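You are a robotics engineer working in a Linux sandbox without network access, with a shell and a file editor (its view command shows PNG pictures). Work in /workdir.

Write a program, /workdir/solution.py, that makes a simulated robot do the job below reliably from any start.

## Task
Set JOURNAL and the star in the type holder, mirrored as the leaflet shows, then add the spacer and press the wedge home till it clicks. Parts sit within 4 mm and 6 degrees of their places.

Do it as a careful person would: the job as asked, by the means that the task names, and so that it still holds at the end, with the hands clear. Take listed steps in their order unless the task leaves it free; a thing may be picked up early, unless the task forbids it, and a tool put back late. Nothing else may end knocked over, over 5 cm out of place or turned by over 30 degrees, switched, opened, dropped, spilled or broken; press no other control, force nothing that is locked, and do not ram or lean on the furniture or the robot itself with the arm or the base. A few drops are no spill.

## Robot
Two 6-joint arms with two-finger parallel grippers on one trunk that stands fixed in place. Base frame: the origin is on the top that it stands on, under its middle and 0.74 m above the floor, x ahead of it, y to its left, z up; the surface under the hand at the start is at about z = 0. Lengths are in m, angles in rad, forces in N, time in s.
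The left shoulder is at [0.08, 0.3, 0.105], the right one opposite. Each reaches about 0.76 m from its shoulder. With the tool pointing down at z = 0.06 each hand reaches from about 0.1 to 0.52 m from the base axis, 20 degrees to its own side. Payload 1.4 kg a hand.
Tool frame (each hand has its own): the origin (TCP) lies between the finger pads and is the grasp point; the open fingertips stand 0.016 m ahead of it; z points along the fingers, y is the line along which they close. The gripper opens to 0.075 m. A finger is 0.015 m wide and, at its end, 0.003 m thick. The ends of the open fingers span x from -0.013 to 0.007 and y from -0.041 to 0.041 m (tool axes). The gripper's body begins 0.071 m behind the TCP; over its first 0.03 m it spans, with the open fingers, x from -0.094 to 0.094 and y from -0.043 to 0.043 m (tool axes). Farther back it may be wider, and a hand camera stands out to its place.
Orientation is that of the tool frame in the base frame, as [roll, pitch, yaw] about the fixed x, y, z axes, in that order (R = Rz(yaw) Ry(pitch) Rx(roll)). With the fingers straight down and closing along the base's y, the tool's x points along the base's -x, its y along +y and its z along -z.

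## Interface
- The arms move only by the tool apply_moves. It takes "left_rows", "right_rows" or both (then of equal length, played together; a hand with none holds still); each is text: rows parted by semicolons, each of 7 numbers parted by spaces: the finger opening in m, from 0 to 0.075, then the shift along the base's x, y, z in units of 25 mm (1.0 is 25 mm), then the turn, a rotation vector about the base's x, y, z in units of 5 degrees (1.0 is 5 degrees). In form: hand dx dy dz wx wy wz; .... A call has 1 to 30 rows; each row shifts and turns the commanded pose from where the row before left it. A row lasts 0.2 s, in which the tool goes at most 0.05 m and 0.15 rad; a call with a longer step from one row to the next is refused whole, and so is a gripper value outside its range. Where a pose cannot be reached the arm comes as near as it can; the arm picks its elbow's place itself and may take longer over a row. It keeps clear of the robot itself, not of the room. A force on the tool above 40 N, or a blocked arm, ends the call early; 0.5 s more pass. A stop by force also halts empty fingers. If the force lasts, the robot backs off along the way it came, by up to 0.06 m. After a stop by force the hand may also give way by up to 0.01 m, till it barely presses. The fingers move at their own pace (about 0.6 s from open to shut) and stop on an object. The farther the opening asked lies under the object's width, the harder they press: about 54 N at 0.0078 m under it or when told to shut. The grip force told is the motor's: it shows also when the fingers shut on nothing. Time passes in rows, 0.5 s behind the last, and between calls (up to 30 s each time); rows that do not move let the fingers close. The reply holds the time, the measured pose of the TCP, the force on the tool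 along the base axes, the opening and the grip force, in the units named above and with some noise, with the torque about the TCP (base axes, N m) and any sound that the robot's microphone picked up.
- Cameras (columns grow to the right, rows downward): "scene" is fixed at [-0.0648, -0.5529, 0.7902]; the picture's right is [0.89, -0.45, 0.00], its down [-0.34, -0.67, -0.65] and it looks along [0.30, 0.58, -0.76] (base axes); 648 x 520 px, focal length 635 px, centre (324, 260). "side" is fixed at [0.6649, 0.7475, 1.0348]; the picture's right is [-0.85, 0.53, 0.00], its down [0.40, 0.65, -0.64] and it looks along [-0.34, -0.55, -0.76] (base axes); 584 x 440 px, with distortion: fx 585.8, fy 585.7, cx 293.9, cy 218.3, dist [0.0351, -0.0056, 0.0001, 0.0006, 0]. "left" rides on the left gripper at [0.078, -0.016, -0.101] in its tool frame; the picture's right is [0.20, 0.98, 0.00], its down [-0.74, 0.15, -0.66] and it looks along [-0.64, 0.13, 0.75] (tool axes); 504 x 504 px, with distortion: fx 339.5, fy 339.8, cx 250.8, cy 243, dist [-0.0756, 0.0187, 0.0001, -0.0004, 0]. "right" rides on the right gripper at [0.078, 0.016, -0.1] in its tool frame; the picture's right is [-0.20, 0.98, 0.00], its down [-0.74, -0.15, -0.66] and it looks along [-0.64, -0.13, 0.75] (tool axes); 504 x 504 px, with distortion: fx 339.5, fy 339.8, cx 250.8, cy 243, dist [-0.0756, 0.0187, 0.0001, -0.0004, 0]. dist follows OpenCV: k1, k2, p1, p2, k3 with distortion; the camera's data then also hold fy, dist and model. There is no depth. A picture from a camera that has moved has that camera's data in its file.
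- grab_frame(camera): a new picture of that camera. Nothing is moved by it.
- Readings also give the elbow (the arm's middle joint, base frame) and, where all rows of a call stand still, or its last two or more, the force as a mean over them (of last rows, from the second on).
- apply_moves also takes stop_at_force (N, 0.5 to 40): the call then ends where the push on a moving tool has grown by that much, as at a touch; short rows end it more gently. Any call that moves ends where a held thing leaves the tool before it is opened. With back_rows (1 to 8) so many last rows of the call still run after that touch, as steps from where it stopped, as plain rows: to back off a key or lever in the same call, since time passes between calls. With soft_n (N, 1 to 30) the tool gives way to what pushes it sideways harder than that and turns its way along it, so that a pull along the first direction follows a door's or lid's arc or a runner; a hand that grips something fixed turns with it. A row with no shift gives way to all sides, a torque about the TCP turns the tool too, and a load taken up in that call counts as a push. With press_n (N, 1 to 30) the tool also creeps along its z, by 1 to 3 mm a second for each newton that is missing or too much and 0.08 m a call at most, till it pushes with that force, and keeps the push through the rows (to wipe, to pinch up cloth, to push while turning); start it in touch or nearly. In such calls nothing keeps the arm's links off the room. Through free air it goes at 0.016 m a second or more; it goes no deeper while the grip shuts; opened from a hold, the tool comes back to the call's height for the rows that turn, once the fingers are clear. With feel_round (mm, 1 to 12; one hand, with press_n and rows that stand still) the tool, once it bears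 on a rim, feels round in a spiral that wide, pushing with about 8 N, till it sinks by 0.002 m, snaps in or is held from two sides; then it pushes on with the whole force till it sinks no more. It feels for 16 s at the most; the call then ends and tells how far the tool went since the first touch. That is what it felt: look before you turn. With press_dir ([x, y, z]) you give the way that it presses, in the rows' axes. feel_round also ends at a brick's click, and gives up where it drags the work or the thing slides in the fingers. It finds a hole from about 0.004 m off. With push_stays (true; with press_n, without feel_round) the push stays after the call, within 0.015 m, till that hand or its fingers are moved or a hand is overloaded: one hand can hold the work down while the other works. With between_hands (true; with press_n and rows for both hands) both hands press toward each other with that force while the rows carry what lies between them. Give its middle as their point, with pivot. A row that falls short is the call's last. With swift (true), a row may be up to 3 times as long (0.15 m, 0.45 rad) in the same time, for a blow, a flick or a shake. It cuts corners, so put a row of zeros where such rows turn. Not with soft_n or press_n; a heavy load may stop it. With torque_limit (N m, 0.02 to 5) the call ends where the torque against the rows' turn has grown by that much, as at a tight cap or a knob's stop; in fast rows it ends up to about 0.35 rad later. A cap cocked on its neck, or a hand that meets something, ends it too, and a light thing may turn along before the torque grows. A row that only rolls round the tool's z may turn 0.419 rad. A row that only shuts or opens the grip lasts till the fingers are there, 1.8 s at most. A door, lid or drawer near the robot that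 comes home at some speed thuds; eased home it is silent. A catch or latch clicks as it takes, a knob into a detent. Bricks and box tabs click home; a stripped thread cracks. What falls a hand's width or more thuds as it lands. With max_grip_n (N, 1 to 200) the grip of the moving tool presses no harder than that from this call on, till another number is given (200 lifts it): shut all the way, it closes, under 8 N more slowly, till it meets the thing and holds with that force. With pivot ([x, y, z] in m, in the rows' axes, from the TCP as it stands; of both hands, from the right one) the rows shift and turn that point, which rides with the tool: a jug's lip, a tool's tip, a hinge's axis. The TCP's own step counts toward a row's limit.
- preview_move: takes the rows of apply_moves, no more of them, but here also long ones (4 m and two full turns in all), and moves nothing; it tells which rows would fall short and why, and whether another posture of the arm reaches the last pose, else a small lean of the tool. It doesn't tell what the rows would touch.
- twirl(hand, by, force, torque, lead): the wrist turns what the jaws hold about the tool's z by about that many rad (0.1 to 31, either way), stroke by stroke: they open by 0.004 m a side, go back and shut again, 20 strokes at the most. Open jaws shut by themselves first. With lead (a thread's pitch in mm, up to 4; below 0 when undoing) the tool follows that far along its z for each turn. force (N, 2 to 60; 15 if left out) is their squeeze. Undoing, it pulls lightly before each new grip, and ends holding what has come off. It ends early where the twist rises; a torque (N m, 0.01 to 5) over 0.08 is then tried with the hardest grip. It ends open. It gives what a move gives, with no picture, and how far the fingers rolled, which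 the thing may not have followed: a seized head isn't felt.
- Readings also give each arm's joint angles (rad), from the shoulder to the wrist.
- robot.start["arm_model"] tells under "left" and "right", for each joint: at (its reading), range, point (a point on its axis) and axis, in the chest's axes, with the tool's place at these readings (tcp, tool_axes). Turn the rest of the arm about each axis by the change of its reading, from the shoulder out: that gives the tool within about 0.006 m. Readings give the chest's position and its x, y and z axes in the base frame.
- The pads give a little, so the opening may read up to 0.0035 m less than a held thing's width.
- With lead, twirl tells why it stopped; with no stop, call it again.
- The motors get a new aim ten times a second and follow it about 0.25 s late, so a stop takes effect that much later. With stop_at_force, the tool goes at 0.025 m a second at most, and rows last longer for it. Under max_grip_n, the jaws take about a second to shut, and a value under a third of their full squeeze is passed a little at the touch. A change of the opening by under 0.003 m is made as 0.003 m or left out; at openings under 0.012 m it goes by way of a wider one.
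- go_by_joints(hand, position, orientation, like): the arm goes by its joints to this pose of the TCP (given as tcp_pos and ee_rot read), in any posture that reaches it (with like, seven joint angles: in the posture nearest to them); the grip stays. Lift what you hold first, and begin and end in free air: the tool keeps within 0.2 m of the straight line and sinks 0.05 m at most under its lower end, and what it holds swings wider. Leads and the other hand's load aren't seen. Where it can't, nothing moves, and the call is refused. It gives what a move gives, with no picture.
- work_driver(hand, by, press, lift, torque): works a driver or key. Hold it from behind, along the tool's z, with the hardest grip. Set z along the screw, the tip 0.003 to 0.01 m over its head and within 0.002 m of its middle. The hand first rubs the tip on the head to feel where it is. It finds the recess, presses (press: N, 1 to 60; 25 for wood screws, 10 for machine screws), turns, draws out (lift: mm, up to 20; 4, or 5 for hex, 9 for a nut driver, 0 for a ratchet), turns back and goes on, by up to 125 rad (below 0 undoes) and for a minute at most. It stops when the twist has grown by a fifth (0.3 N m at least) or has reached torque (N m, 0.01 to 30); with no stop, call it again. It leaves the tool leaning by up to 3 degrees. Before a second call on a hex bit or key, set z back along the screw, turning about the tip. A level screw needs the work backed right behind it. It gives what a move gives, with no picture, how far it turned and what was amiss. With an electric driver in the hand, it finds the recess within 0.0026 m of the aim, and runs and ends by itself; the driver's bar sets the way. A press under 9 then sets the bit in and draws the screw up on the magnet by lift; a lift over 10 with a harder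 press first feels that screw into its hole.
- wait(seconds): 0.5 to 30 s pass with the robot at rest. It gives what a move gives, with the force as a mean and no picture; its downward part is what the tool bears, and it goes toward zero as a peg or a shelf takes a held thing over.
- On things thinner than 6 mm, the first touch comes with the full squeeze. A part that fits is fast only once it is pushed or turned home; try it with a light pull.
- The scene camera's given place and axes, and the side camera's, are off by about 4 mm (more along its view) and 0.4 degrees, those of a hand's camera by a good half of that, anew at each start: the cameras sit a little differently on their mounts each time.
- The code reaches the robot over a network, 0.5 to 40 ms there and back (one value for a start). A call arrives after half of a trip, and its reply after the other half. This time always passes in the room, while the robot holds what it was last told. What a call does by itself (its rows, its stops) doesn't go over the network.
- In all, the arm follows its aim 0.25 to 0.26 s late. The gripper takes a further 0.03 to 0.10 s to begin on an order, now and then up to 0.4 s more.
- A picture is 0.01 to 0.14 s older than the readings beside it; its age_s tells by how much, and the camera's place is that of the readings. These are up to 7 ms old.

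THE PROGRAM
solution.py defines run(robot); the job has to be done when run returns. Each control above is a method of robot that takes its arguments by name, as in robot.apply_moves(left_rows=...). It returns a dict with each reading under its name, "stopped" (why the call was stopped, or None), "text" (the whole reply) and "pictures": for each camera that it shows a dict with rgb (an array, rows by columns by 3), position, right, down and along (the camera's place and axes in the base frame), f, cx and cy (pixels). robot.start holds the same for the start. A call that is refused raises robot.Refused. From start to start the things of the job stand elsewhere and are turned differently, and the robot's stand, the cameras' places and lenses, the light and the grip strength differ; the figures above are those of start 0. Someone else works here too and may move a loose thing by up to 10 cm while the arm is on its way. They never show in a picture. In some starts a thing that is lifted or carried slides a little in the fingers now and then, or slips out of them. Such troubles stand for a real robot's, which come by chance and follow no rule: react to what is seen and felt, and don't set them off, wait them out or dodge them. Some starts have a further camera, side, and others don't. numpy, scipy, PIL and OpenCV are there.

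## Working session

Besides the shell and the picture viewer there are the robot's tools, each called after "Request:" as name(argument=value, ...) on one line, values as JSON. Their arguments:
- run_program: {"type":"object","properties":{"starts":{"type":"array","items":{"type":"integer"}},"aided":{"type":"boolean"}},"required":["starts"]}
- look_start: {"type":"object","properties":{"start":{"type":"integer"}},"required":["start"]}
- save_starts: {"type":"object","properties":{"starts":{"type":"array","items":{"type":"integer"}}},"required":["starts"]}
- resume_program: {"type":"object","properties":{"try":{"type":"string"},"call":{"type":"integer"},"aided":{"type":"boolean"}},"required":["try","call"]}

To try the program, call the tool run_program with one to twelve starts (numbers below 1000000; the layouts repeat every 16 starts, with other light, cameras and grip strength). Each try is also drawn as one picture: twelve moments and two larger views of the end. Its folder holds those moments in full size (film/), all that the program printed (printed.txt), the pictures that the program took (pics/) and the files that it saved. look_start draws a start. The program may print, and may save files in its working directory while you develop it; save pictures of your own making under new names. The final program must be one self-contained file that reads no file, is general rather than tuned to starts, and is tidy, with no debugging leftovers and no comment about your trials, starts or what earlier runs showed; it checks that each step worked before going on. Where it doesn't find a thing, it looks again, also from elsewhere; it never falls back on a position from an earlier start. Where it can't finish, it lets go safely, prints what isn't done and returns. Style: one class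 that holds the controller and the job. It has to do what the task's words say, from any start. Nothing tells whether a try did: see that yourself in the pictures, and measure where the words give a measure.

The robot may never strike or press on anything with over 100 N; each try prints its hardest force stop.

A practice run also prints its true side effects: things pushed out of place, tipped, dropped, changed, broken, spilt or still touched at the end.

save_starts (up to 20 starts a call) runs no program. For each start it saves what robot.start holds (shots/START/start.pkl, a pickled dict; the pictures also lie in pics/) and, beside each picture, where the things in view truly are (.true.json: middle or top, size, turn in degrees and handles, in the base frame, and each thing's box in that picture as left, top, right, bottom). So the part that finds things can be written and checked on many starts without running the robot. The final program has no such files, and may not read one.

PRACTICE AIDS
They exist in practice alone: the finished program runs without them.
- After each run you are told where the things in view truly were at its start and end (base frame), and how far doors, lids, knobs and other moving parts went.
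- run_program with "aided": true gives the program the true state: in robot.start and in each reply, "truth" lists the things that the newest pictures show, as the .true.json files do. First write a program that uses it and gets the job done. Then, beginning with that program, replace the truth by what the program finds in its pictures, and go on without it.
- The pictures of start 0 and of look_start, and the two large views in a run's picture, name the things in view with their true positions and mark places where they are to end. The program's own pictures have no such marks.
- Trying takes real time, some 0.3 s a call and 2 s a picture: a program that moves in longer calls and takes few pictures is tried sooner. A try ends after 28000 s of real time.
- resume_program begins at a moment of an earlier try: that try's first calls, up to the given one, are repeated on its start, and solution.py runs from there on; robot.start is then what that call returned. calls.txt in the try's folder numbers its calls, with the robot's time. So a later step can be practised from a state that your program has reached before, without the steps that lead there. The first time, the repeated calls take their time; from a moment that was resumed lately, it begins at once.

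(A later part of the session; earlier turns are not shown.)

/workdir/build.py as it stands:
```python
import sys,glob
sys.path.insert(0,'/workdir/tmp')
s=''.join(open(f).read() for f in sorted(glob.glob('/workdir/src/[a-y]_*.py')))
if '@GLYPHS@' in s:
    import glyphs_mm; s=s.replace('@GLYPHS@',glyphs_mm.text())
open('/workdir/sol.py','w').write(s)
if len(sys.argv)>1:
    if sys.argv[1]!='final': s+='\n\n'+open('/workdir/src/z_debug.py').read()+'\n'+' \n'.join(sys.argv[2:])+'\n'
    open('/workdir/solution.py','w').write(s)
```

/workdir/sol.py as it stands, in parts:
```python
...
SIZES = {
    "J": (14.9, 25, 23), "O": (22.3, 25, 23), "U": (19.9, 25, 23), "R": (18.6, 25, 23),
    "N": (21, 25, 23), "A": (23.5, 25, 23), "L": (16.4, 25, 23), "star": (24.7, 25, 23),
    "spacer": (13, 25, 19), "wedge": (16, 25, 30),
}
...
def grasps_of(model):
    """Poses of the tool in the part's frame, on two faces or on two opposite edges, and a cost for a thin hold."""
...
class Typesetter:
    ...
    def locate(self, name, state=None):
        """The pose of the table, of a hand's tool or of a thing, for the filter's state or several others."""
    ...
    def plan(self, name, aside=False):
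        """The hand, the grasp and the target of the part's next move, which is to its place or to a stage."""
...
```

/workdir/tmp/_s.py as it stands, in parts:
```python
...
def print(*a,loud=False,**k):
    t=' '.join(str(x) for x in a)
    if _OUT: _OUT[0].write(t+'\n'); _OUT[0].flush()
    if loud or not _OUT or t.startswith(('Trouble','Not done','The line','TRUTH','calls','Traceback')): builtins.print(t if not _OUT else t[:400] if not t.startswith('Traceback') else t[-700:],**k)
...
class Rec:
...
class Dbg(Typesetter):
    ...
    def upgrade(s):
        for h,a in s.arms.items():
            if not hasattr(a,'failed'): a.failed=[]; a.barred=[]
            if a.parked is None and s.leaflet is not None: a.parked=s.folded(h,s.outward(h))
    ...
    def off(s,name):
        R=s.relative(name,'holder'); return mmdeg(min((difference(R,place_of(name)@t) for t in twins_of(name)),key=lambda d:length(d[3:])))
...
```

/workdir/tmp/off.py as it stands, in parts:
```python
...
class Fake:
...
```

Request:
run_program(starts=[9,10,11,6,0,13], aided=true)

```text
start 9: the program did not end by itself; ended at 477 s after 785 calls; force stops 0; side effects: none; picture: runs/025_start9/film.png
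truly, at the start (base frame, m): type holder middle [0.282, 0.148, 0.012], turned -145.0 degrees; brass letter middle [-0.08, 0.038, 0.012], turned 60.0 degrees; brass letter middle [0.143, -0.192, 0.012], turned 100.0 degrees; brass letter middle [0.304, 0.505, 0.012], turned -67.0 degrees; brass letter middle [0.124, -0.028, 0.012], turned -120.0 degrees; brass letter middle [0.412, 0.521, 0.012], turned -147.0 degrees; brass letter middle [0.445, 0.34, 0.012], turned 13.0 degrees; brass letter middle [0.576, 0.297, 0.012], turned -35.0 degrees; brass star middle [0.488, 0.232, 0.012], turned 54.0 degrees; silver spacer middle [0.023, -0.15, 0.01], turned -70.0 degrees; red wedge middle [0.193, -0.091, 0.008], turned -137.0 degrees; leaflet middle [0.57, 0.043, 0.133], turned -128.0 degrees
truly, at the end (base frame, m): type holder middle [0.282, 0.148, 0.012], turned -145.0 degrees; brass letter middle [0.175, 0.144, 0.026], turned -145.0 degrees; brass letter middle [0.19, 0.155, 0.026], turned 35.0 degrees; brass letter middle [0.207, 0.167, 0.026], turned -145.0 degrees; brass letter middle [0.223, 0.179, 0.026], turned -145.0 degrees; brass letter middle [0.24, 0.19, 0.026], turned -145.0 degrees; brass letter middle [0.258, 0.203, 0.026], turned -145.0 degrees; brass letter middle [0.274, 0.214, 0.026], turned -145.0 degrees; brass star middle [0.291, 0.227, 0.026], turned -145.0 degrees; silver spacer middle [0.023, -0.15, 0.01], turned -70.0 degrees; red wedge middle [0.193, -0.091, 0.008], turned -137.0 degrees
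Trouble (set spacer): the right arm finds no free way
Trouble (set spacer): the left arm finds no free way
Trouble (set spacer): the right arm finds no free way

start 10: the program ran to its end; ended at 602 s after 859 calls; force stops 0; side effects: none; picture: runs/025_start10/film.png
truly, at the start (base frame, m): type holder middle [0.454, 0.157, 0.012], turned -151.0 degrees; brass letter middle [0.094, 0.072, 0.012], turned -155.0 degrees; brass letter middle [0.193, 0.017, 0.012], turned 152.0 degrees; brass letter middle [0.75, 0.347, 0.012], turned 54.0 degrees; brass letter middle [0.276, 0.218, 0.012], turned -82.0 degrees; brass letter middle [0.555, 0.312, 0.012], turned -162.0 degrees; brass letter middle [0.646, 0.231, 0.012], turned -94.0 degrees; brass letter middle [0.341, 0.424, 0.012], turned -115.0 degrees; brass star middle [0.454, 0.526, 0.012], turned -179.0 degrees; silver spacer middle [0.225, -0.102, 0.01], turned -137.0 degrees; red wedge middle [0.119, 0.141, 0.008], turned 125.0 degrees; leaflet middle [0.565, -0.111, 0.133], turned -133.0 degrees
truly, at the end (base frame, m): type holder middle [0.454, 0.157, 0.012], turned -151.0 degrees; brass letter middle [0.347, 0.165, 0.026], turned -151.0 degrees; brass letter middle [0.364, 0.174, 0.026], turned -151.0 degrees; brass letter middle [0.382, 0.184, 0.026], turned -151.0 degrees; brass letter middle [0.399, 0.194, 0.026], turned -151.0 degrees; brass letter middle [0.417, 0.203, 0.026], turned -151.0 degrees; brass letter middle [0.437, 0.214, 0.026], turned -151.0 degrees; brass letter middle [0.454, 0.224, 0.026], turned -151.0 degrees; brass star middle [0.473, 0.234, 0.026], turned -152.0 degrees; silver spacer middle [0.489, 0.243, 0.024], turned 28.0 degrees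; red wedge middle [0.503, 0.25, 0.029], turned -152.0 degrees
Trouble (set N): it slipped out
Trouble (set N): it isn't where it was
The line is set and the wedge has clicked home.
TRUTH J [0, 0, 0] y0 t0 | O [0, 0, 0] y0 t0 | U [1, 0, 0] y0 t0 | R [1, 0, 0] y0 t0 | N [1, 1, 0] y0 t0 | A [1, 1, 0] y0 t0 | L [1, 0, 0] y0 t0 | star [1, 1, 0] y-1 t0 | spacer [2, 1, 1] y179 t0 | wedge [1, 1, 0] y-1 t0
calls 859 real 637 sim 602

start 11: the program ran to its end; ended at 548 s after 822 calls; force stops 0; side effects: none; picture: runs/025_start11/film.png
truly, at the start (base frame, m): type holder middle [0.37, -0.348, 0.012], turned -86.0 degrees; brass letter middle [0.448, -0.643, 0.012], turned 46.0 degrees; brass letter middle [0.062, -0.461, 0.012], turned -167.0 degrees; brass letter middle [0.347, -0.008, 0.012], turned 129.0 degrees; brass letter middle [0.091, -0.561, 0.012], turned -148.0 degrees; brass letter middle [0.372, 0.119, 0.012], turned -35.0 degrees; brass letter middle [0.425, -0.112, 0.012], turned 6.0 degrees; brass letter middle [0.15, -0.165, 0.012], turned -135.0 degrees; brass star middle [0.147, -0.106, 0.012], turned -92.0 degrees; silver spacer middle [0.234, -0.136, 0.01], turned 176.0 degrees; red wedge middle [0.254, -0.544, 0.008], turned -46.0 degrees; leaflet middle [0.641, -0.339, 0.133], turned -102.0 degrees
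truly, at the end (base frame, m): type holder middle [0.37, -0.348, 0.012], turned -86.0 degrees; brass letter middle [0.318, -0.44, 0.026], turned -86.0 degrees; brass letter middle [0.316, -0.422, 0.026], turned 94.0 degrees; brass letter middle [0.314, -0.401, 0.026], turned -86.0 degrees; brass letter middle [0.313, -0.381, 0.026], turned -86.0 degrees; brass letter middle [0.312, -0.361, 0.026], turned -86.0 degrees; brass letter middle [0.311, -0.339, 0.026], turned -86.0 degrees; brass letter middle [0.31, -0.319, 0.026], turned -86.0 degrees; brass star middle [0.308, -0.298, 0.026], turned -86.0 degrees; silver spacer middle [0.307, -0.279, 0.024], turned -86.0 degrees; red wedge middle [0.306, -0.263, 0.029], turned 95.0 degrees
Trouble (set J): it slipped out
Trouble (set N): it isn't where it was
Trouble (set star): it isn't where it was
The line is set and the wedge has clicked home.
TRUTH J [-1, 1, 0] y0 t0 | O [-1, 0, 0] y-180 t0 | U [0, -1, 0] y0 t0 | R [0, 0, 0] y0 t0 | N [0, 0, 0] y0 t0 | A [0, 1, 0] y0 t0 | L [1, 1, 0] y0 t0 | star [1, 1, 0] y0 t0 | spacer [1, 1, 1] y0 t0 | wedge [0, 1, 0] y-179 t0
calls 822 real 598 sim 548

start 6: the program ran to its end; ended at 569 s after 595 calls; force stops 0; side effects: none; picture: runs/025_start6/film.png
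truly, at the start (base frame, m): type holder middle [0.219, -0.1, 0.012], turned 178.0 degrees; brass letter middle [0.234, -0.449, 0.012], turned -149.0 degrees; brass letter middle [0.331, -0.347, 0.012], turned -20.0 degrees; brass letter middle [0.324, 0.04, 0.012], turned 93.0 degrees; brass letter middle [0.348, -0.42, 0.012], turned 44.0 degrees; brass letter middle [0.292, 0.172, 0.012], turned 72.0 degrees; brass letter middle [0.118, 0.129, 0.012], turned 63.0 degrees; brass letter middle [0.324, 0.234, 0.012], turned 89.0 degrees; brass star middle [0.195, 0.068, 0.012], turned 106.0 degrees; silver spacer middle [0.48, -0.434, 0.01], turned -39.0 degrees; red wedge middle [0.316, -0.25, 0.008], turned -37.0 degrees; leaflet middle [0.64, -0.097, 0.133], turned -80.0 degrees
truly, at the end (base frame, m): type holder middle [0.219, -0.1, 0.012], turned 178.0 degrees; brass letter middle [0.132, -0.039, 0.026], turned 178.0 degrees; brass letter middle [0.151, -0.039, 0.026], turned -2.0 degrees; brass letter middle [0.172, -0.04, 0.026], turned 178.0 degrees; brass letter middle [0.191, -0.04, 0.026], turned 178.0 degrees; brass letter middle [0.211, -0.042, 0.026], turned 178.0 degrees; brass letter middle [0.234, -0.043, 0.026], turned 178.0 degrees; brass letter middle [0.254, -0.043, 0.026], turned 178.0 degrees; brass star middle [0.275, -0.044, 0.026], turned 178.0 degrees; silver spacer middle [0.294, -0.044, 0.024], turned -2.0 degrees; red wedge middle [0.31, -0.045, 0.029], turned -1.0 degrees
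The line is set and the wedge has clicked home.
TRUTH J [-1, 1, 0] y0 t0 | O [-1, 0, 0] y-180 t0 | U [0, 1, 0] y0 t0 | R [1, 0, 0] y0 t0 | N [1, 1, 0] y0 t0 | A [1, 2, 0] y0 t0 | L [1, 1, 0] y0 t0 | star [1, 1, 0] y0 t0 | spacer [1, 0, 1] y-180 t0 | wedge [0, 1, 0] y-179 t0
calls 595 real 573 sim 569

start 0: the program ran to its end; ended at 1265 s after 1034 calls; force stops 0; side effects: none; picture: runs/025_start0/film.png
truly, at the start (base frame, m): type holder middle [0.257, 0.054, 0.012], turned -92.0 degrees; brass letter middle [0.274, -0.348, 0.012], turned 154.0 degrees; brass letter middle [0.395, -0.204, 0.012], turned -131.0 degrees; brass letter middle [0.097, 0.151, 0.012], turned -86.0 degrees; brass letter middle [0.27, -0.106, 0.012], turned -58.0 degrees; brass letter middle [0.231, 0.29, 0.012], turned -155.0 degrees; brass letter middle [0.414, 0.325, 0.012], turned 175.0 degrees; brass letter middle [0.396, 0.077, 0.012], turned -102.0 degrees; brass star middle [0.207, 0.226, 0.012], turned 34.0 degrees; silver spacer middle [0.121, -0.18, 0.01], turned -124.0 degrees; red wedge middle [0.291, -0.281, 0.008], turned -13.0 degrees; leaflet middle [0.604, 0.085, 0.133], turned -84.0 degrees
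truly, at the end (base frame, m): type holder middle [0.258, 0.054, 0.012], turned -92.0 degrees; brass letter middle [0.196, -0.033, 0.026], turned -92.0 degrees; brass letter middle [0.196, -0.014, 0.026], turned -92.0 degrees; brass letter middle [0.197, 0.007, 0.026], turned -92.0 degrees; brass letter middle [0.197, 0.026, 0.026], turned -92.0 degrees; brass letter middle [0.199, 0.046, 0.026], turned 88.0 degrees; brass letter middle [0.199, 0.069, 0.026], turned -92.0 degrees; brass letter middle [0.2, 0.089, 0.026], turned -92.0 degrees; brass star middle [0.201, 0.109, 0.026], turned -92.0 degrees; silver spacer middle [0.121, -0.18, 0.01], turned -124.0 degrees; red wedge middle [0.291, -0.281, 0.008], turned -13.0 degrees
Trouble (set spacer): no grasp brings it to the holder
Trouble (set spacer): no grasp brings it to the holder
Trouble (set spacer): no grasp brings it to the holder
Trouble (set spacer): no grasp brings it to the holder
Trouble (set spacer): the fingers didn't close on it
Trouble (set spacer): the fingers didn't close on it
Trouble (set spacer): the fingers didn't close on it
Trouble (set spacer): the fingers didn't close on it
Trouble (set spacer): the fingers didn't close on it
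Trouble (set spacer): the fingers didn't close on it
Not done: set spacer; set wedge
TRUTH J [-1, 0, 0] y0 t0 | O [0, -1, 0] y0 t0 | U [0, 0, 0] y0 t0 | R [1, -1, 0] y0 t0 | N [1, 0, 0] y-180 t0 | A [1, 0, 0] y0 t0 | L [1, 0, 0] y0 t0 | star [2, 0, 0] y0 t0 | spacer [313, -70, -14] y-32 t0 | wedge [423, 104, -21] y79 t90
calls 1034 real 1124 sim 1265

start 13: the program ran to its end; ended at 698 s after 1057 calls; force stops 0; side effects: none; picture: runs/025_start13/film.png
truly, at the start (base frame, m): type holder middle [0.344, 0.317, 0.012], turned -52.0 degrees; brass letter middle [0.19, 0.076, 0.012], turned 147.0 degrees; brass letter middle [0.231, 0.118, 0.012], turned 1.0 degrees; brass letter middle [0.259, 0.657, 0.012], turned -98.0 degrees; brass letter middle [0.329, -0.03, 0.012], turned 167.0 degrees; brass letter middle [0.345, 0.517, 0.012], turned -179.0 degrees; brass letter middle [0.238, 0.61, 0.012], turned -56.0 degrees; brass letter middle [0.116, 0.462, 0.012], turned -24.0 degrees; brass star middle [0.131, 0.585, 0.012], turned 179.0 degrees; silver spacer middle [0.42, 0.073, 0.01], turned 97.0 degrees; red wedge middle [0.173, -0.017, 0.008], turned 147.0 degrees; leaflet middle [0.631, 0.194, 0.133], turned -95.0 degrees
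truly, at the end (base frame, m): type holder middle [0.344, 0.317, 0.012], turned -52.0 degrees; brass letter middle [0.353, 0.211, 0.026], turned -52.0 degrees; brass letter middle [0.342, 0.225, 0.026], turned -52.0 degrees; brass letter middle [0.328, 0.242, 0.026], turned -52.0 degrees; brass letter middle [0.317, 0.258, 0.026], turned -52.0 degrees; brass letter middle [0.304, 0.273, 0.026], turned 128.0 degrees; brass letter middle [0.29, 0.291, 0.026], turned -52.0 degrees; brass letter middle [0.278, 0.307, 0.026], turned -52.0 degrees; brass star middle [0.265, 0.323, 0.026], turned -52.0 degrees; silver spacer middle [0.253, 0.339, 0.024], turned 127.0 degrees; red wedge middle [0.244, 0.351, 0.029], turned -53.0 degrees
Trouble (set J): it isn't where it was
Trouble (set R): it slipped out
Trouble (set wedge): it slipped out
Trouble (set wedge): it slipped out
The line is set and the wedge has clicked home.
TRUTH J [-1, 1, 0] y0 t0 | O [1, 1, 0] y0 t0 | U [0, 0, 0] y0 t0 | R [0, 1, 0] y0 t0 | N [1, 0, 0] y-180 t0 | A [1, 0, 0] y0 t0 | L [1, 1, 0] y0 t0 | star [2, 0, 0] y0 t0 | spacer [1, 1, 1] y179 t0 | wedge [1, 1, 0] y-1 t0
calls 1057 real 746 sim 698
```

```bash
cd /workdir; grep -v "held" runs/025_start9/v.txt | cut -c1-200 | tail -22; tail -5 runs/025_start9/calls.txt; cat runs/025_start9/printed.txt | tail; ls runs/025_start9
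```

```text
#319 t306 -- end set N from 276
#323 t306 plan A left holder lean 0 -> 0  tip [-4.   0.   3.5] camside -1.0  1.8s 4
#339 t323   track N False (0.48, 1.0, 37)
#350 t332 SET A [ 1.6  0.  -0.   0.   0.   0. ]
#350 t332 -- end set A from 319
#377 t332 plan L left table lean 22 -> 22  tip [-3.3  0.  -2.5] camside -0.9 [0.15 0.02] 7.9s 27
#402 t365 -- end set L from 350
#406 t365 plan L left holder lean -0 -> -0  tip [0. 0. 1.] camside 1.0  2.2s 4
#437 t397 SET L [0.6 0.  0.  0.  0.  0. ]
#437 t397 -- end set L from 402
#441 t397 plan star left holder lean -8 -> -8  tip [-0.3  0.   2.5] camside 1.0  1.7s 4
#469 t428 SET star [ 1.5  0.  -0.   0.   0.   0. ]
#469 t428 -- end set star from 437
#591 t428 plan spacer right table lean 15 -> 15  tip [ 0.  -3.6  2. ] camside 0.9 [0.15 0.02] 41.0s 122
Trouble (set spacer): the right arm finds no free way
#594 t448 -- end set spacer from 469
#726 t448 plan spacer left table lean -15 -> -15  tip [ 0.  -0.3  1. ] camside -0.9 [ 0.24 -0.01] 33.0s 132
Trouble (set spacer): the left arm finds no free way
#727 t448 -- end set spacer from 594
#784 t448 plan spacer right table lean -22 -> -22  tip [ 0.  -4.1 -0.6] camside -0.3 [ 0.24 -0.01] 29.6s 57
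Trouble (set spacer): the right arm finds no free way
#785 t448 -- end set spacer from 727
781 476.8 s preview_move
782 476.8 s preview_move
783 476.9 s preview_move
784 476.9 s preview_move
785 476.9 s preview_move
Trouble (set spacer): the right arm finds no free way
Trouble (set spacer): the left arm finds no free way
Trouble (set spacer): the right arm finds no free way
calls.txt
ck
film
film.png
pics
printed.txt
solution.py
start.pkl
v.txt
```

```bash
cd /workdir && grep -n "spacer" runs/025_start0/v.txt | cut -c1-220 | head -50
```

```text
35:#98 t125   track spacer False (0.24, 1.0, 109)
36:#98 t125   decide True [('spacer', 0.54, 0.49), ('spacer', 0.36, 0.36)] ('vs truth [443.  56.  -4.] 124 tilt 90/0', 'table')
37:#98 t125 -- end find spacer from 76
117:#480 t453 plan spacer NONE
118:Trouble (set spacer): no grasp brings it to the holder
119:#480 t453 -- end set spacer from 480
121:#486 t468   decide False [('spacer', 0.45, 0.4), ('spacer', 0.37, 0.37)] 
122:#491 t478   decide False [('spacer', 0.52, 0.47), ('spacer', 0.46, 0.46)] 
123:#494 t480   decide False [('spacer', 0.4, 0.35), ('spacer', 0.31, 0.31)] 
124:#499 t491   decide False [('spacer', 0.4, 0.35), ('spacer', 0.34, 0.34)] 
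126:#505 t498   decide False [('spacer', 0.42, 0.37), ('spacer', 0.34, 0.34)] 
127:#508 t502   decide False [('spacer', 0.37, 0.32), ('spacer', 0.33, 0.33)] 
128:#511 t504   decide False [('spacer', 0.37, 0.32), ('spacer', 0.32, 0.32)] 
129:#514 t512   decide False [('spacer', 0.39, 0.34), ('spacer', 0.28, 0.28)] 
131:#520 t517   decide False [('spacer', 0.49, 0.44), ('spacer', 0.3, 0.3)] 
132:#525 t527   decide False [('spacer', 0.5, 0.45), ('spacer', 0.37, 0.37)] 
133:#528 t529   decide False [('spacer', 0.34, 0.29), ('spacer', 0.29, 0.29)] 
134:#533 t540   decide False [('spacer', 0.45, 0.4), ('spacer', 0.31, 0.31)] 
136:#539 t549   decide False [('spacer', 0.49, 0.44), ('spacer', 0.34, 0.34)] 
137:#542 t551   decide False [('spacer', 0.46, 0.41), ('spacer', 0.36, 0.36)] 
138:#545 t554   decide False [('spacer', 0.49, 0.44), ('spacer', 0.39, 0.39)] 
139:#550 t565   decide False [('spacer', 0.49, 0.44), ('spacer', 0.46, 0.46)] 
141:#558 t582   decide False [('spacer', 0.4, 0.35), ('spacer', 0.24, 0.24)] 
142:#561 t587   decide False [('spacer', 0.33, 0.28), ('spacer', 0.21, 0.21)] 
143:#564 t590   decide False [('spacer', 0.34, 0.29), ('spacer', 0.27, 0.27)] 
144:#567 t594   decide False [('spacer', 0.41, 0.36), ('spacer', 0.31, 0.31)] 
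146:#573 t599   decide False [('spacer', 0.5, 0.5), ('spacer', 0.49, 0.44)] 
147:#578 t608   decide False [('spacer', 0.6, 0.6), ('spacer', 0.58, 0.53)] 
148:#581 t611   decide False [('spacer', 0.34, 0.29), ('spacer', 0.3, 0.3)] 
149:#586 t623   decide False [('spacer', 0.47, 0.42), ('spacer', 0.21, 0.21)] 
151:#592 t628   decide False [('spacer', 0.52, 0.47), ('spacer', 0.43, 0.43)] 
152:#597 t639   track spacer False (0.38, 1.0, 108)
153:#597 t639   decide True [('spacer', 0.53, 0.48), ('spacer', 0.43, 0.43)] ('vs truth [420.  53.  -4.] 124 tilt 90/0', 'table')
154:#597 t639 -- end find spacer from 480
155:#597 t639 plan spacer NONE
156:Trouble (set spacer): no grasp brings it to the holder
157:#597 t639 -- end set spacer from 597
159:#605 t661   track spacer False (0.43, 1.0, 110)
160:#605 t661   decide True [('spacer', 0.52, 0.52), ('spacer', 0.36, 0.31)] ('vs truth [424.  55.   4.] -38 tilt 93/0', 'table')
161:#605 t661 -- end find spacer from 597
162:#605 t661 plan spacer NONE
163:Trouble (set spacer): no grasp brings it to the holder
164:#605 t661 -- end set spacer from 605
171:#639 t711   decide False [('spacer', 0.43, 0.43)] 
180:#677 t776   decide False [('spacer', 0.51, 0.46), ('spacer', 0.4, 0.4)] 
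181:#680 t783   decide False [('spacer', 0.41, 0.36), ('spacer', 0.35, 0.35)] 
182:#685 t794   decide False [('spacer', 0.4, 0.35), ('spacer', 0.4, 0.4)] 
183:#690 t806   decide False [('spacer', 0.41, 0.36), ('spacer', 0.37, 0.37)] 
185:#696 t812   decide False [('spacer', 0.38, 0.33), ('spacer', 0.37, 0.37)] 
186:#699 t817   decide False [('spacer', 0.44, 0.39), ('spacer', 0.3, 0.3)] 
```

```bash
cd /workdir && grep -n "examine grey\|decide True" runs/025_start0/v.txt | cut -c1-160 | head -70; sed -n 1,3p runs/025_start0/v.txt; python3 tmp/v.py 025_start0 77-98 s=380 c=5; free -m; cat /sys/fs/cgroup/memory.max 2>/dev/null
```

```text
26:#76 t92   decide True [('wedge', 0.93, 0.88), ('wedge', 0.93, 0.88), ('wedge', 0.85, 0.85), ('wedge', 0.85, 0.85)] ('vs truth [-2. -5.  0.] 38 tilt 90/90', '
28:#76 t92  examine grey [0.448, -0.328]
29:#79 t95  examine grey [0.542, 0.285]
30:#84 t106  examine grey [0.475, 0.014]
32:#87 t109  examine grey [0.398, 0.01]
34:#90 t111  examine grey [0.553, -0.152]
36:#98 t125   decide True [('spacer', 0.54, 0.49), ('spacer', 0.36, 0.36)] ('vs truth [443.  56.  -4.] 124 tilt 90/0', 'table')
120:#480 t453  examine grey [0.564, -0.124]
125:#499 t491  examine grey [0.566, -0.137]
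130:#514 t512  examine grey [0.554, -0.155]
135:#533 t540  examine grey [0.537, -0.139]
140:#550 t565  examine grey [0.591, -0.13]
145:#567 t594  examine grey [0.614, -0.127]
150:#586 t623  examine grey [0.575, -0.159]
153:#597 t639   decide True [('spacer', 0.53, 0.48), ('spacer', 0.43, 0.43)] ('vs truth [420.  53.  -4.] 124 tilt 90/0', 'table')
158:#597 t639  examine grey [0.541, -0.127]
160:#605 t661   decide True [('spacer', 0.52, 0.52), ('spacer', 0.36, 0.31)] ('vs truth [424.  55.   4.] -38 tilt 93/0', 'table')
165:#605 t661  examine grey [0.545, -0.125]
166:#620 t683  examine grey [0.439, -0.325]
167:#623 t687  examine grey [0.542, 0.285]
168:#628 t694  examine grey [0.403, 0.007]
170:#631 t697  examine grey [0.255, 0.125]
172:#645 t725  examine grey [0.136, 0.1]
173:#651 t734  examine grey [0.136, 0.293]
175:#657 t746  examine grey [0.218, 0.298]
177:#663 t756  examine grey [0.069, 0.471]
178:#666 t760  examine grey [0.47, 0.632]
179:#669 t763  examine grey [0.556, -0.155]
184:#690 t806  examine grey [0.568, -0.138]
188:#705 t824   decide True [('spacer', 0.5, 0.45), ('spacer', 0.27, 0.27)] ('vs truth [429.  62.  -3.] -145 tilt 90/0', 'table')
193:#705 t824  examine grey [0.55, -0.118]
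194:#720 t846  examine grey [0.438, -0.325]
195:#723 t849  examine grey [0.353, -0.457]
196:#726 t851  examine grey [0.235, -0.569]
197:#729 t853  examine grey [0.199, -0.516]
198:#732 t855  examine grey [0.4, 0.008]
200:#735 t860  examine grey [0.542, 0.285]
201:#740 t869  examine grey [0.219, 0.295]
202:#743 t872  examine grey [0.137, 0.292]
204:#749 t883  examine grey [0.069, 0.47]
205:#755 t892  examine grey [0.136, 0.096]
206:#763 t909  examine grey [0.255, 0.131]
211:#785 t952  examine grey [0.474, 0.632]
212:#788 t958  examine grey [0.201, 0.121]
213:#796 t974   decide True [('spacer', 0.78, 0.73), ('spacer', 0.36, 0.36)] ('vs truth [ 81. 308.  17.] 33 tilt 175/0', 'table')
218:#812 t989  examine grey [0.201, 0.128]
219:#820 t1002   decide True [('spacer', 0.75, 0.7), ('spacer', 0.52, 0.52)] ('vs truth [ 78. 304.  17.] 31 tilt 161/0', 'holder')
245:#851 t1038  examine grey [0.199, 0.124]
246:#859 t1052   decide True [('spacer', 0.77, 0.72), ('spacer', 0.31, 0.31)] ('vs truth [ 78. 308.  17.] 29 tilt 177/0', 'holder')
257:#886 t1081  examine grey [0.199, 0.126]
258:#894 t1095   decide True [('spacer', 0.63, 0.58), ('spacer', 0.34, 0.34)] ('vs truth [ 78. 304.  15.] 30 tilt 165/0', 'table')
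273:#921 t1130  examine grey [0.199, 0.125]
274:#929 t1144   decide True [('spacer', 0.62, 0.57), ('spacer', 0.29, 0.29)] ('vs truth [ 79. 304.  16.] 35 tilt 166/0', 'table')
290:#962 t1177  examine grey [0.2, 0.131]
291:#970 t1191   decide True [('spacer', 0.81, 0.76), ('spacer', 0.3, 0.3)] ('vs truth [ 80. 310.  16.] 34 tilt 170/0', 'table')
297:#996 t1218  examine grey [0.201, 0.131]
298:#1004 t1231   decide True [('spacer', 0.73, 0.68), ('spacer', 0.28, 0.28)] ('vs truth [ 79. 304.  17.] 34 tilt 162/0', 'holder')
323:#1016 t1244  examine grey [0.2, 0.125]
324:#1022 t1251   decide True [('spacer', 0.59, 0.54)] ('vs truth [ 81. 303.  16.] 31 tilt 165/0', 'table')
#39 t46 survey done; outward [70, 70] vs truth [ -7.   2. -12.] -0 tilt 0/0 | vs truth [   2.    5. -133.] -0 tilt 0/0
#39 t46 -- end survey the table from 0
#39 t46  examine brass [0.268, -0.342]
               total        used        free      shared  buff/cache   available
Mem:            3984         415        3446          13         352        3569
Swap:              0           0           0
```

View /workdir/tmp/m.png

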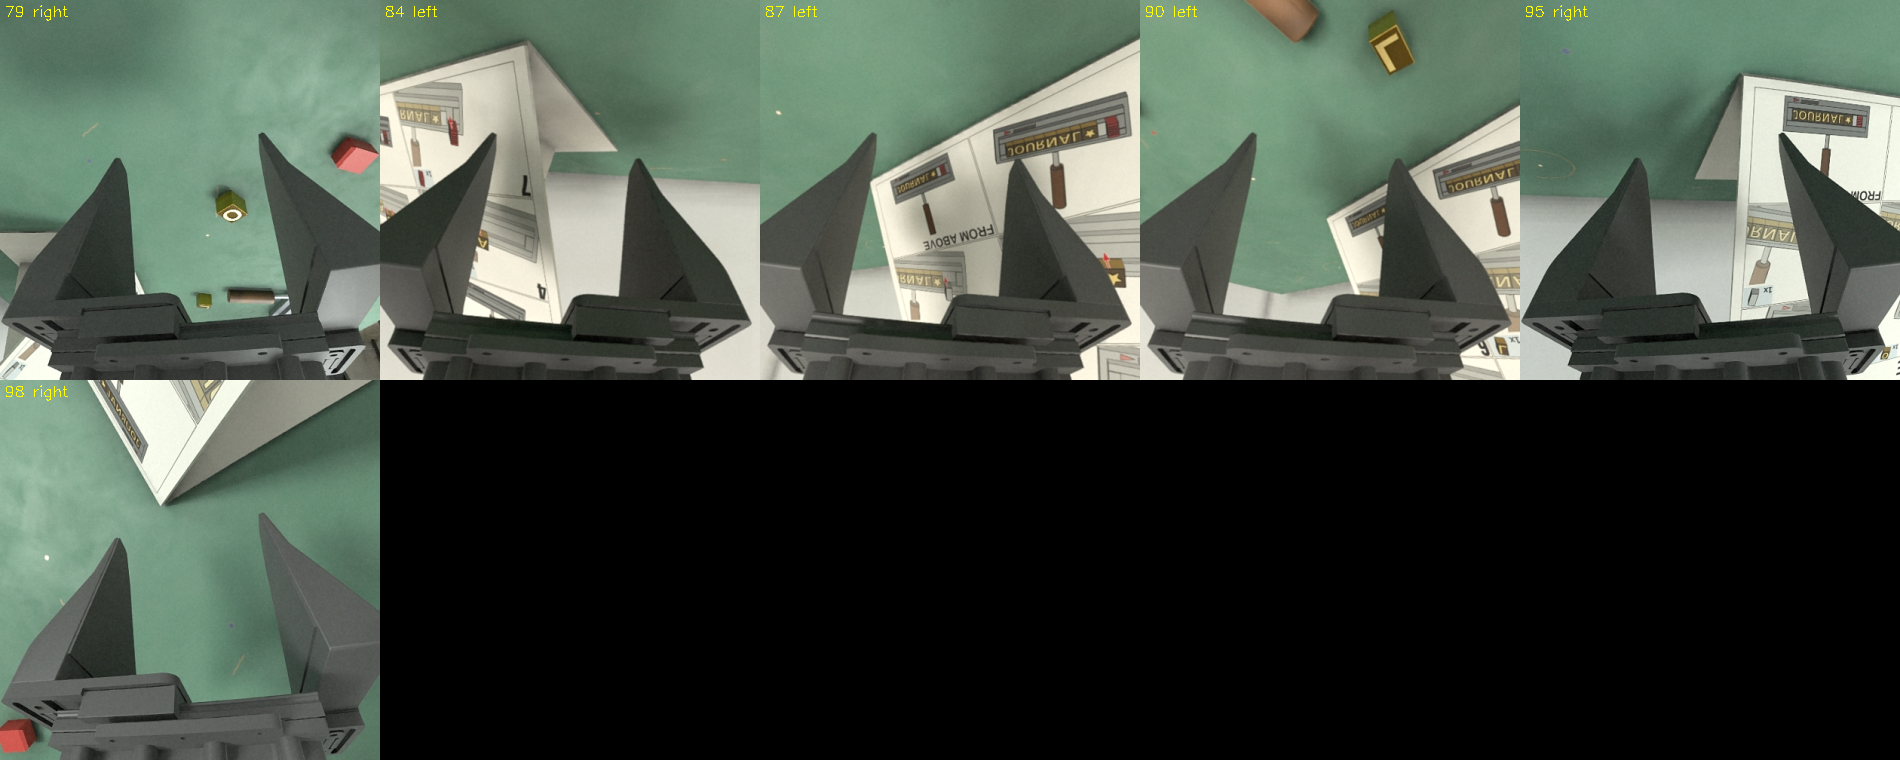

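```bash
cd /workdir && grep -H "decide True \[('spacer'" runs/0[12]*/v.txt | grep -v 025_start0 | sed 's/runs.//; s/.v.txt//; s/decide True//' | cut -c1-190; python3 tmp/v.py 025_start0 789-796 813-820 17 18 23 24 s=420 c=4
```

```text
018_start1:#140 t190    [('spacer', np.float64(0.63), np.float64(0.58)), ('spacer', np.float64(0.55), np.float64(0.55))] ('vs truth [200. 360.  -1.] -101 tilt 0/0', 'table')
018_start1:#454 t490    [('spacer', np.float64(0.71), np.float64(0.66)), ('spacer', np.float64(0.59), np.float64(0.59))] ('vs truth [203. 342.  -1.] 77 tilt 0/0', 'table')
018_start2:#120 t154    [('spacer', np.float64(0.71), np.float64(0.66)), ('spacer', np.float64(0.63), np.float64(0.63))] ('vs truth [-8. -0. -1.] 178 tilt 180/0', 'table')
018_start3:#78 t81    [('spacer', np.float64(0.84), np.float64(0.79)), ('spacer', np.float64(0.79), np.float64(0.79))] ('vs truth [24. 27. -1.] -173 tilt 0/0', 'table')
018_start4:#88 t105    [('spacer', np.float64(0.49), np.float64(0.49)), ('spacer', np.float64(0.45), np.float64(0.4))] ('vs truth [133.  48.   6.] -76 tilt 34/0', 'table')
020_start1:#73 t94    [('spacer', 0.93, 0.93), ('spacer', 0.88, 0.83)] ('vs truth [-13.  -1.   2.] -1 tilt 3/0', 'table')
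020_start3:#78 t81    [('spacer', 0.9, 0.85), ('spacer', 0.8, 0.8)] ('vs truth [25. 27. -1.] -172 tilt 0/0', 'table')
020_start4:#79 t92    [('spacer', 0.76, 0.71), ('spacer', 0.7, 0.7)] ('vs truth [11. 12. -0.] 2 tilt 0/0', 'table')
020_start5:#82 t110    [('spacer', 0.79, 0.74), ('spacer', 0.71, 0.71)] ('vs truth [-4. -5. -1.] 180 tilt 180/0', 'table')
020_start6:#227 t285    [('spacer', 0.89, 0.84), ('spacer', 0.84, 0.84)] ('vs truth [-17. -11.  -0.] 178 tilt 0/0', 'table')
020_start7:#105 t144    [('spacer', 0.76, 0.71), ('spacer', 0.71, 0.71)] ('vs truth [ 7. 15. -0.] 3 tilt 180/0', 'table')
020_start7:#869 t638    [('spacer', 0.48, 0.48)] ('vs truth [25. 43. 36.] 172 tilt 70/0', 'holder')
020_start7:#886 t668    [('spacer', 0.52, 0.47), ('spacer', 0.44, 0.44)] ('vs truth [ 78.  79. -18.] 173 tilt 90/0', 'table')
023_start10:#88 t124    [('spacer', 0.51, 0.51), ('spacer', 0.37, 0.32)] ('vs truth [-8.  5.  9.] -164 tilt 144/0', 'table')
023_start11:#75 t86    [('spacer', 0.75, 0.7), ('spacer', 0.73, 0.73)] ('vs truth [ 1.  9. -0.] -178 tilt 0/0', 'table')
023_start12:#102 t152    [('spacer', 0.72, 0.67), ('spacer', 0.66, 0.66)] ('vs truth [-1.  3. -0.] -178 tilt 180/0', 'table')
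023_start12:#594 t552    [('spacer', 0.81, 0.76), ('spacer', 0.76, 0.76)] ('vs truth [-1.  1. -1.] 148 tilt 90/90', 'table')
023_start12:#661 t618    [('spacer', 0.79, 0.74), ('spacer', 0.73, 0.73)] ('vs truth [-0.  1. -0.] 151 tilt 90/90', 'table')
023_start6:#252 t327    [('spacer', 0.89, 0.84), ('spacer', 0.84, 0.84)] ('vs truth [-15. -14.  -1.] 179 tilt 180/0', 'table')
023_start8:#75 t91    [('spacer', 0.71, 0.66), ('spacer', 0.68, 0.68)] ('vs truth [-0.  3. -0.] -179 tilt 0/0', 'table')
023_start9:#73 t110    [('spacer', 0.89, 0.84), ('spacer', 0.85, 0.85)] ('vs truth [-2. -2. -1.] 1 tilt 0/0', 'table')
025_start10:#87 t115    [('spacer', 0.84, 0.79), ('spacer', 0.79, 0.79)] ('vs truth [-7. 10. -0.] 1 tilt 0/0', 'table')
025_start11:#75 t84    [('spacer', 0.79, 0.74), ('spacer', 0.77, 0.77)] ('vs truth [-1. 10. -1.] -177 tilt 180/0', 'table')
025_start13:#72 t85    [('spacer', 0.8, 0.75), ('spacer', 0.76, 0.76)] ('vs truth [22.  7. -1.] -178 tilt 180/0', 'table')
025_start6:#126 t156    [('spacer', 0.88, 0.83), ('spacer', 0.83, 0.83)] ('vs truth [-16. -19.  -1.] 177 tilt 180/0', 'table')
025_start9:#73 t95    [('spacer', 0.87, 0.82), ('spacer', 0.82, 0.82)] ('vs truth [-4.  6. -0.] -177 tilt 180/0', 'table')
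```

View /workdir/tmp/m.png

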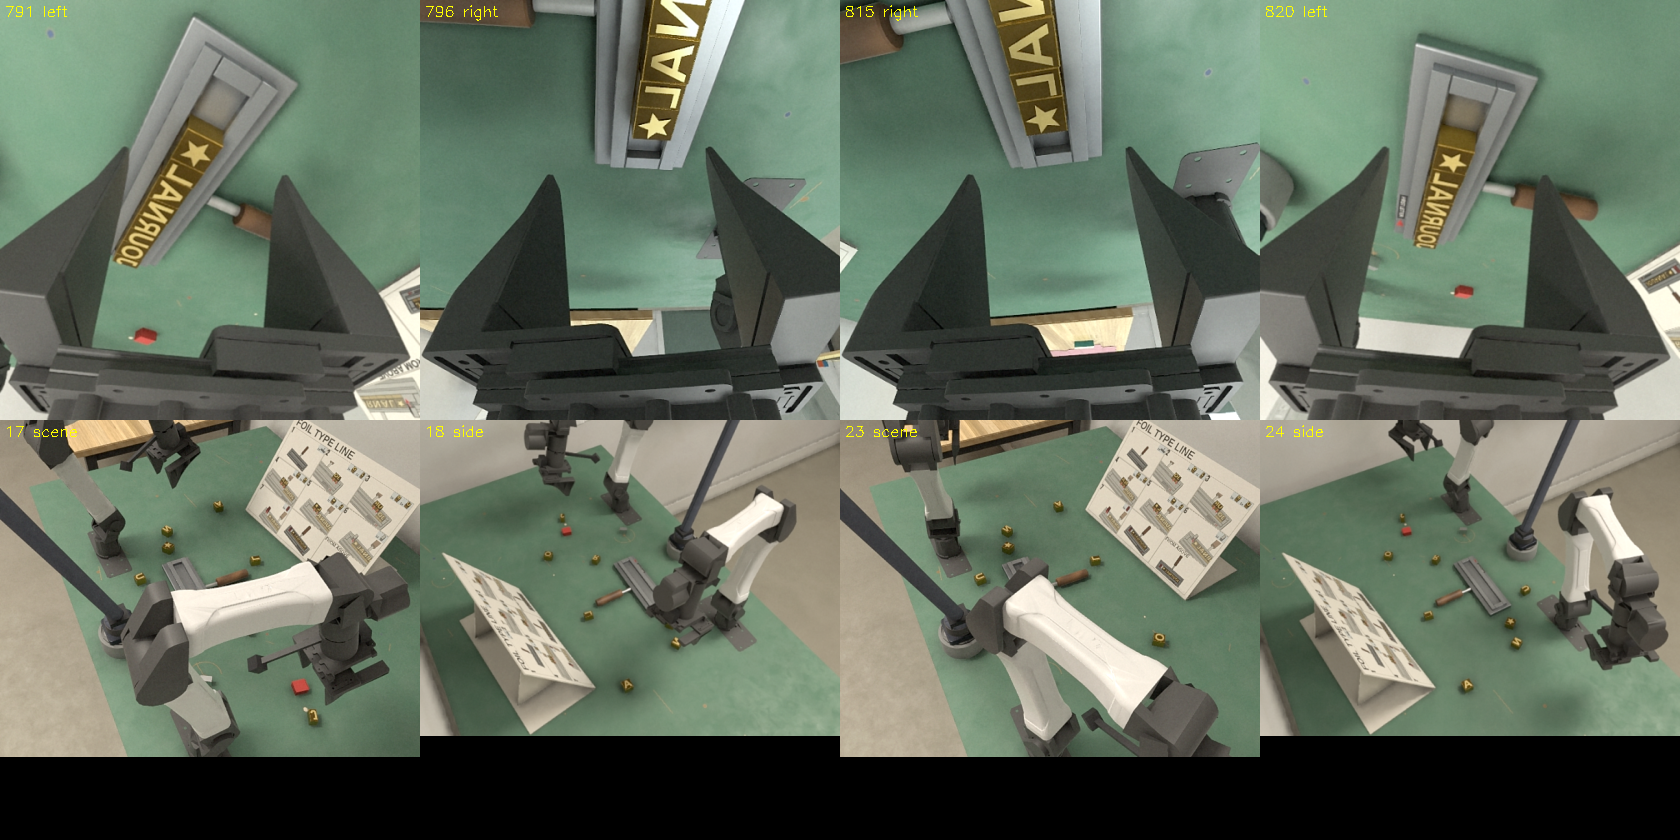

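```bash
cd /workdir && python3 build.py && cat > tmp/r9c.py <<'EOF'
exec(open('/workdir/tmp/off.py').read())
import resource
def load(run,n):
    f=Fake(); f.start=pickle.load(open(f'/workdir/runs/{run}/start.pkl','rb')); s=Dbg(Rec(f)); vars(s).update(pickle.load(open(f'/workdir/runs/{run}/ck/{n}.pkl','rb'))); s.upgrade(); return s
class NoPrev(Dbg):
    def preview(s,*a): return '',[]
if __name__=='__main__':
  s=load('025_start9',469); s.__class__=NoPrev
  print(s.locate('spacer').round(3)); print({n:len(grasps_of(s.models[n])[0]) for n in SIZES})
  print(resource.getrusage(0).ru_maxrss/1e3,'MB'); t=time.time(); s.plan('spacer'); print(time.time()-t,resource.getrusage(0).ru_maxrss/1e3,'MB')
  s.plan('wedge'); print(resource.getrusage(0).ru_maxrss/1e3,'MB')
EOF
python3 tmp/r9c.py; cat replay.py | head -30
```

```text
[[-0.38  0.92  0.    0.02]
 [ 0.92  0.38 -0.   -0.14]
 [-0.    0.   -1.    0.01]
 [ 0.    0.    0.    1.  ]]
{'J': 9788, 'O': 11128, 'U': 10760, 'R': 10604, 'N': 10880, 'A': 11224, 'L': 10176, 'star': 11376, 'spacer': 8504, 'wedge': 11000}
95.904 MB
#0 t428 plan spacer right table lean 0 -> -0  tip [ 0. -4.  1.] camside 1.0 [0.15 0.02] 17.0s 0
17.017048120498657 1568.896 MB
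#0 t428 plan wedge left table lean -39 -> 51  tip [ 1.7  0.  -3.7] camside -0.6 [ 0.18 -0.1 ] 13.8s 0
1568.896 MB
import sys,pickle,glob,subprocess,cv2,numpy as np
class Replay:
    replay=True
    class Refused(Exception): pass
    def __init__(s,run):
        s.start,s.log,s.stats=pickle.load(open(glob.glob(f'/workdir/runs/{run}*/log.pkl')[0],'rb')); s.i=0
    def __getattr__(s,k):
        def f(**a):
            if s.i>=len(s.log) or s.log[s.i][0]!=k: print('replay ends at',s.i+1,k); raise SystemExit
            r=s.log[s.i][2]; s.i+=1
            for p in (r.get('pictures') or {}).values():
                if p['rgb'].ndim<3: p['rgb']=cv2.imdecode(p['rgb'],1)
            return r
        return f
def load():
    G={}; exec(compile(open('/workdir/sol.py').read()+'\n\n'+open('/workdir/src/z_debug.py').read(),'/workdir/tmp/_s.py','exec'),G); open('/workdir/tmp/_s.py','w').write(open('/workdir/sol.py').read()+'\n\n'+open('/workdir/src/z_debug.py').read()); return G
if __name__=='__main__':
    G=load()
    for l in sys.argv[2:]: exec(l,G)
    G['run'](Replay(sys.argv[1]))
```

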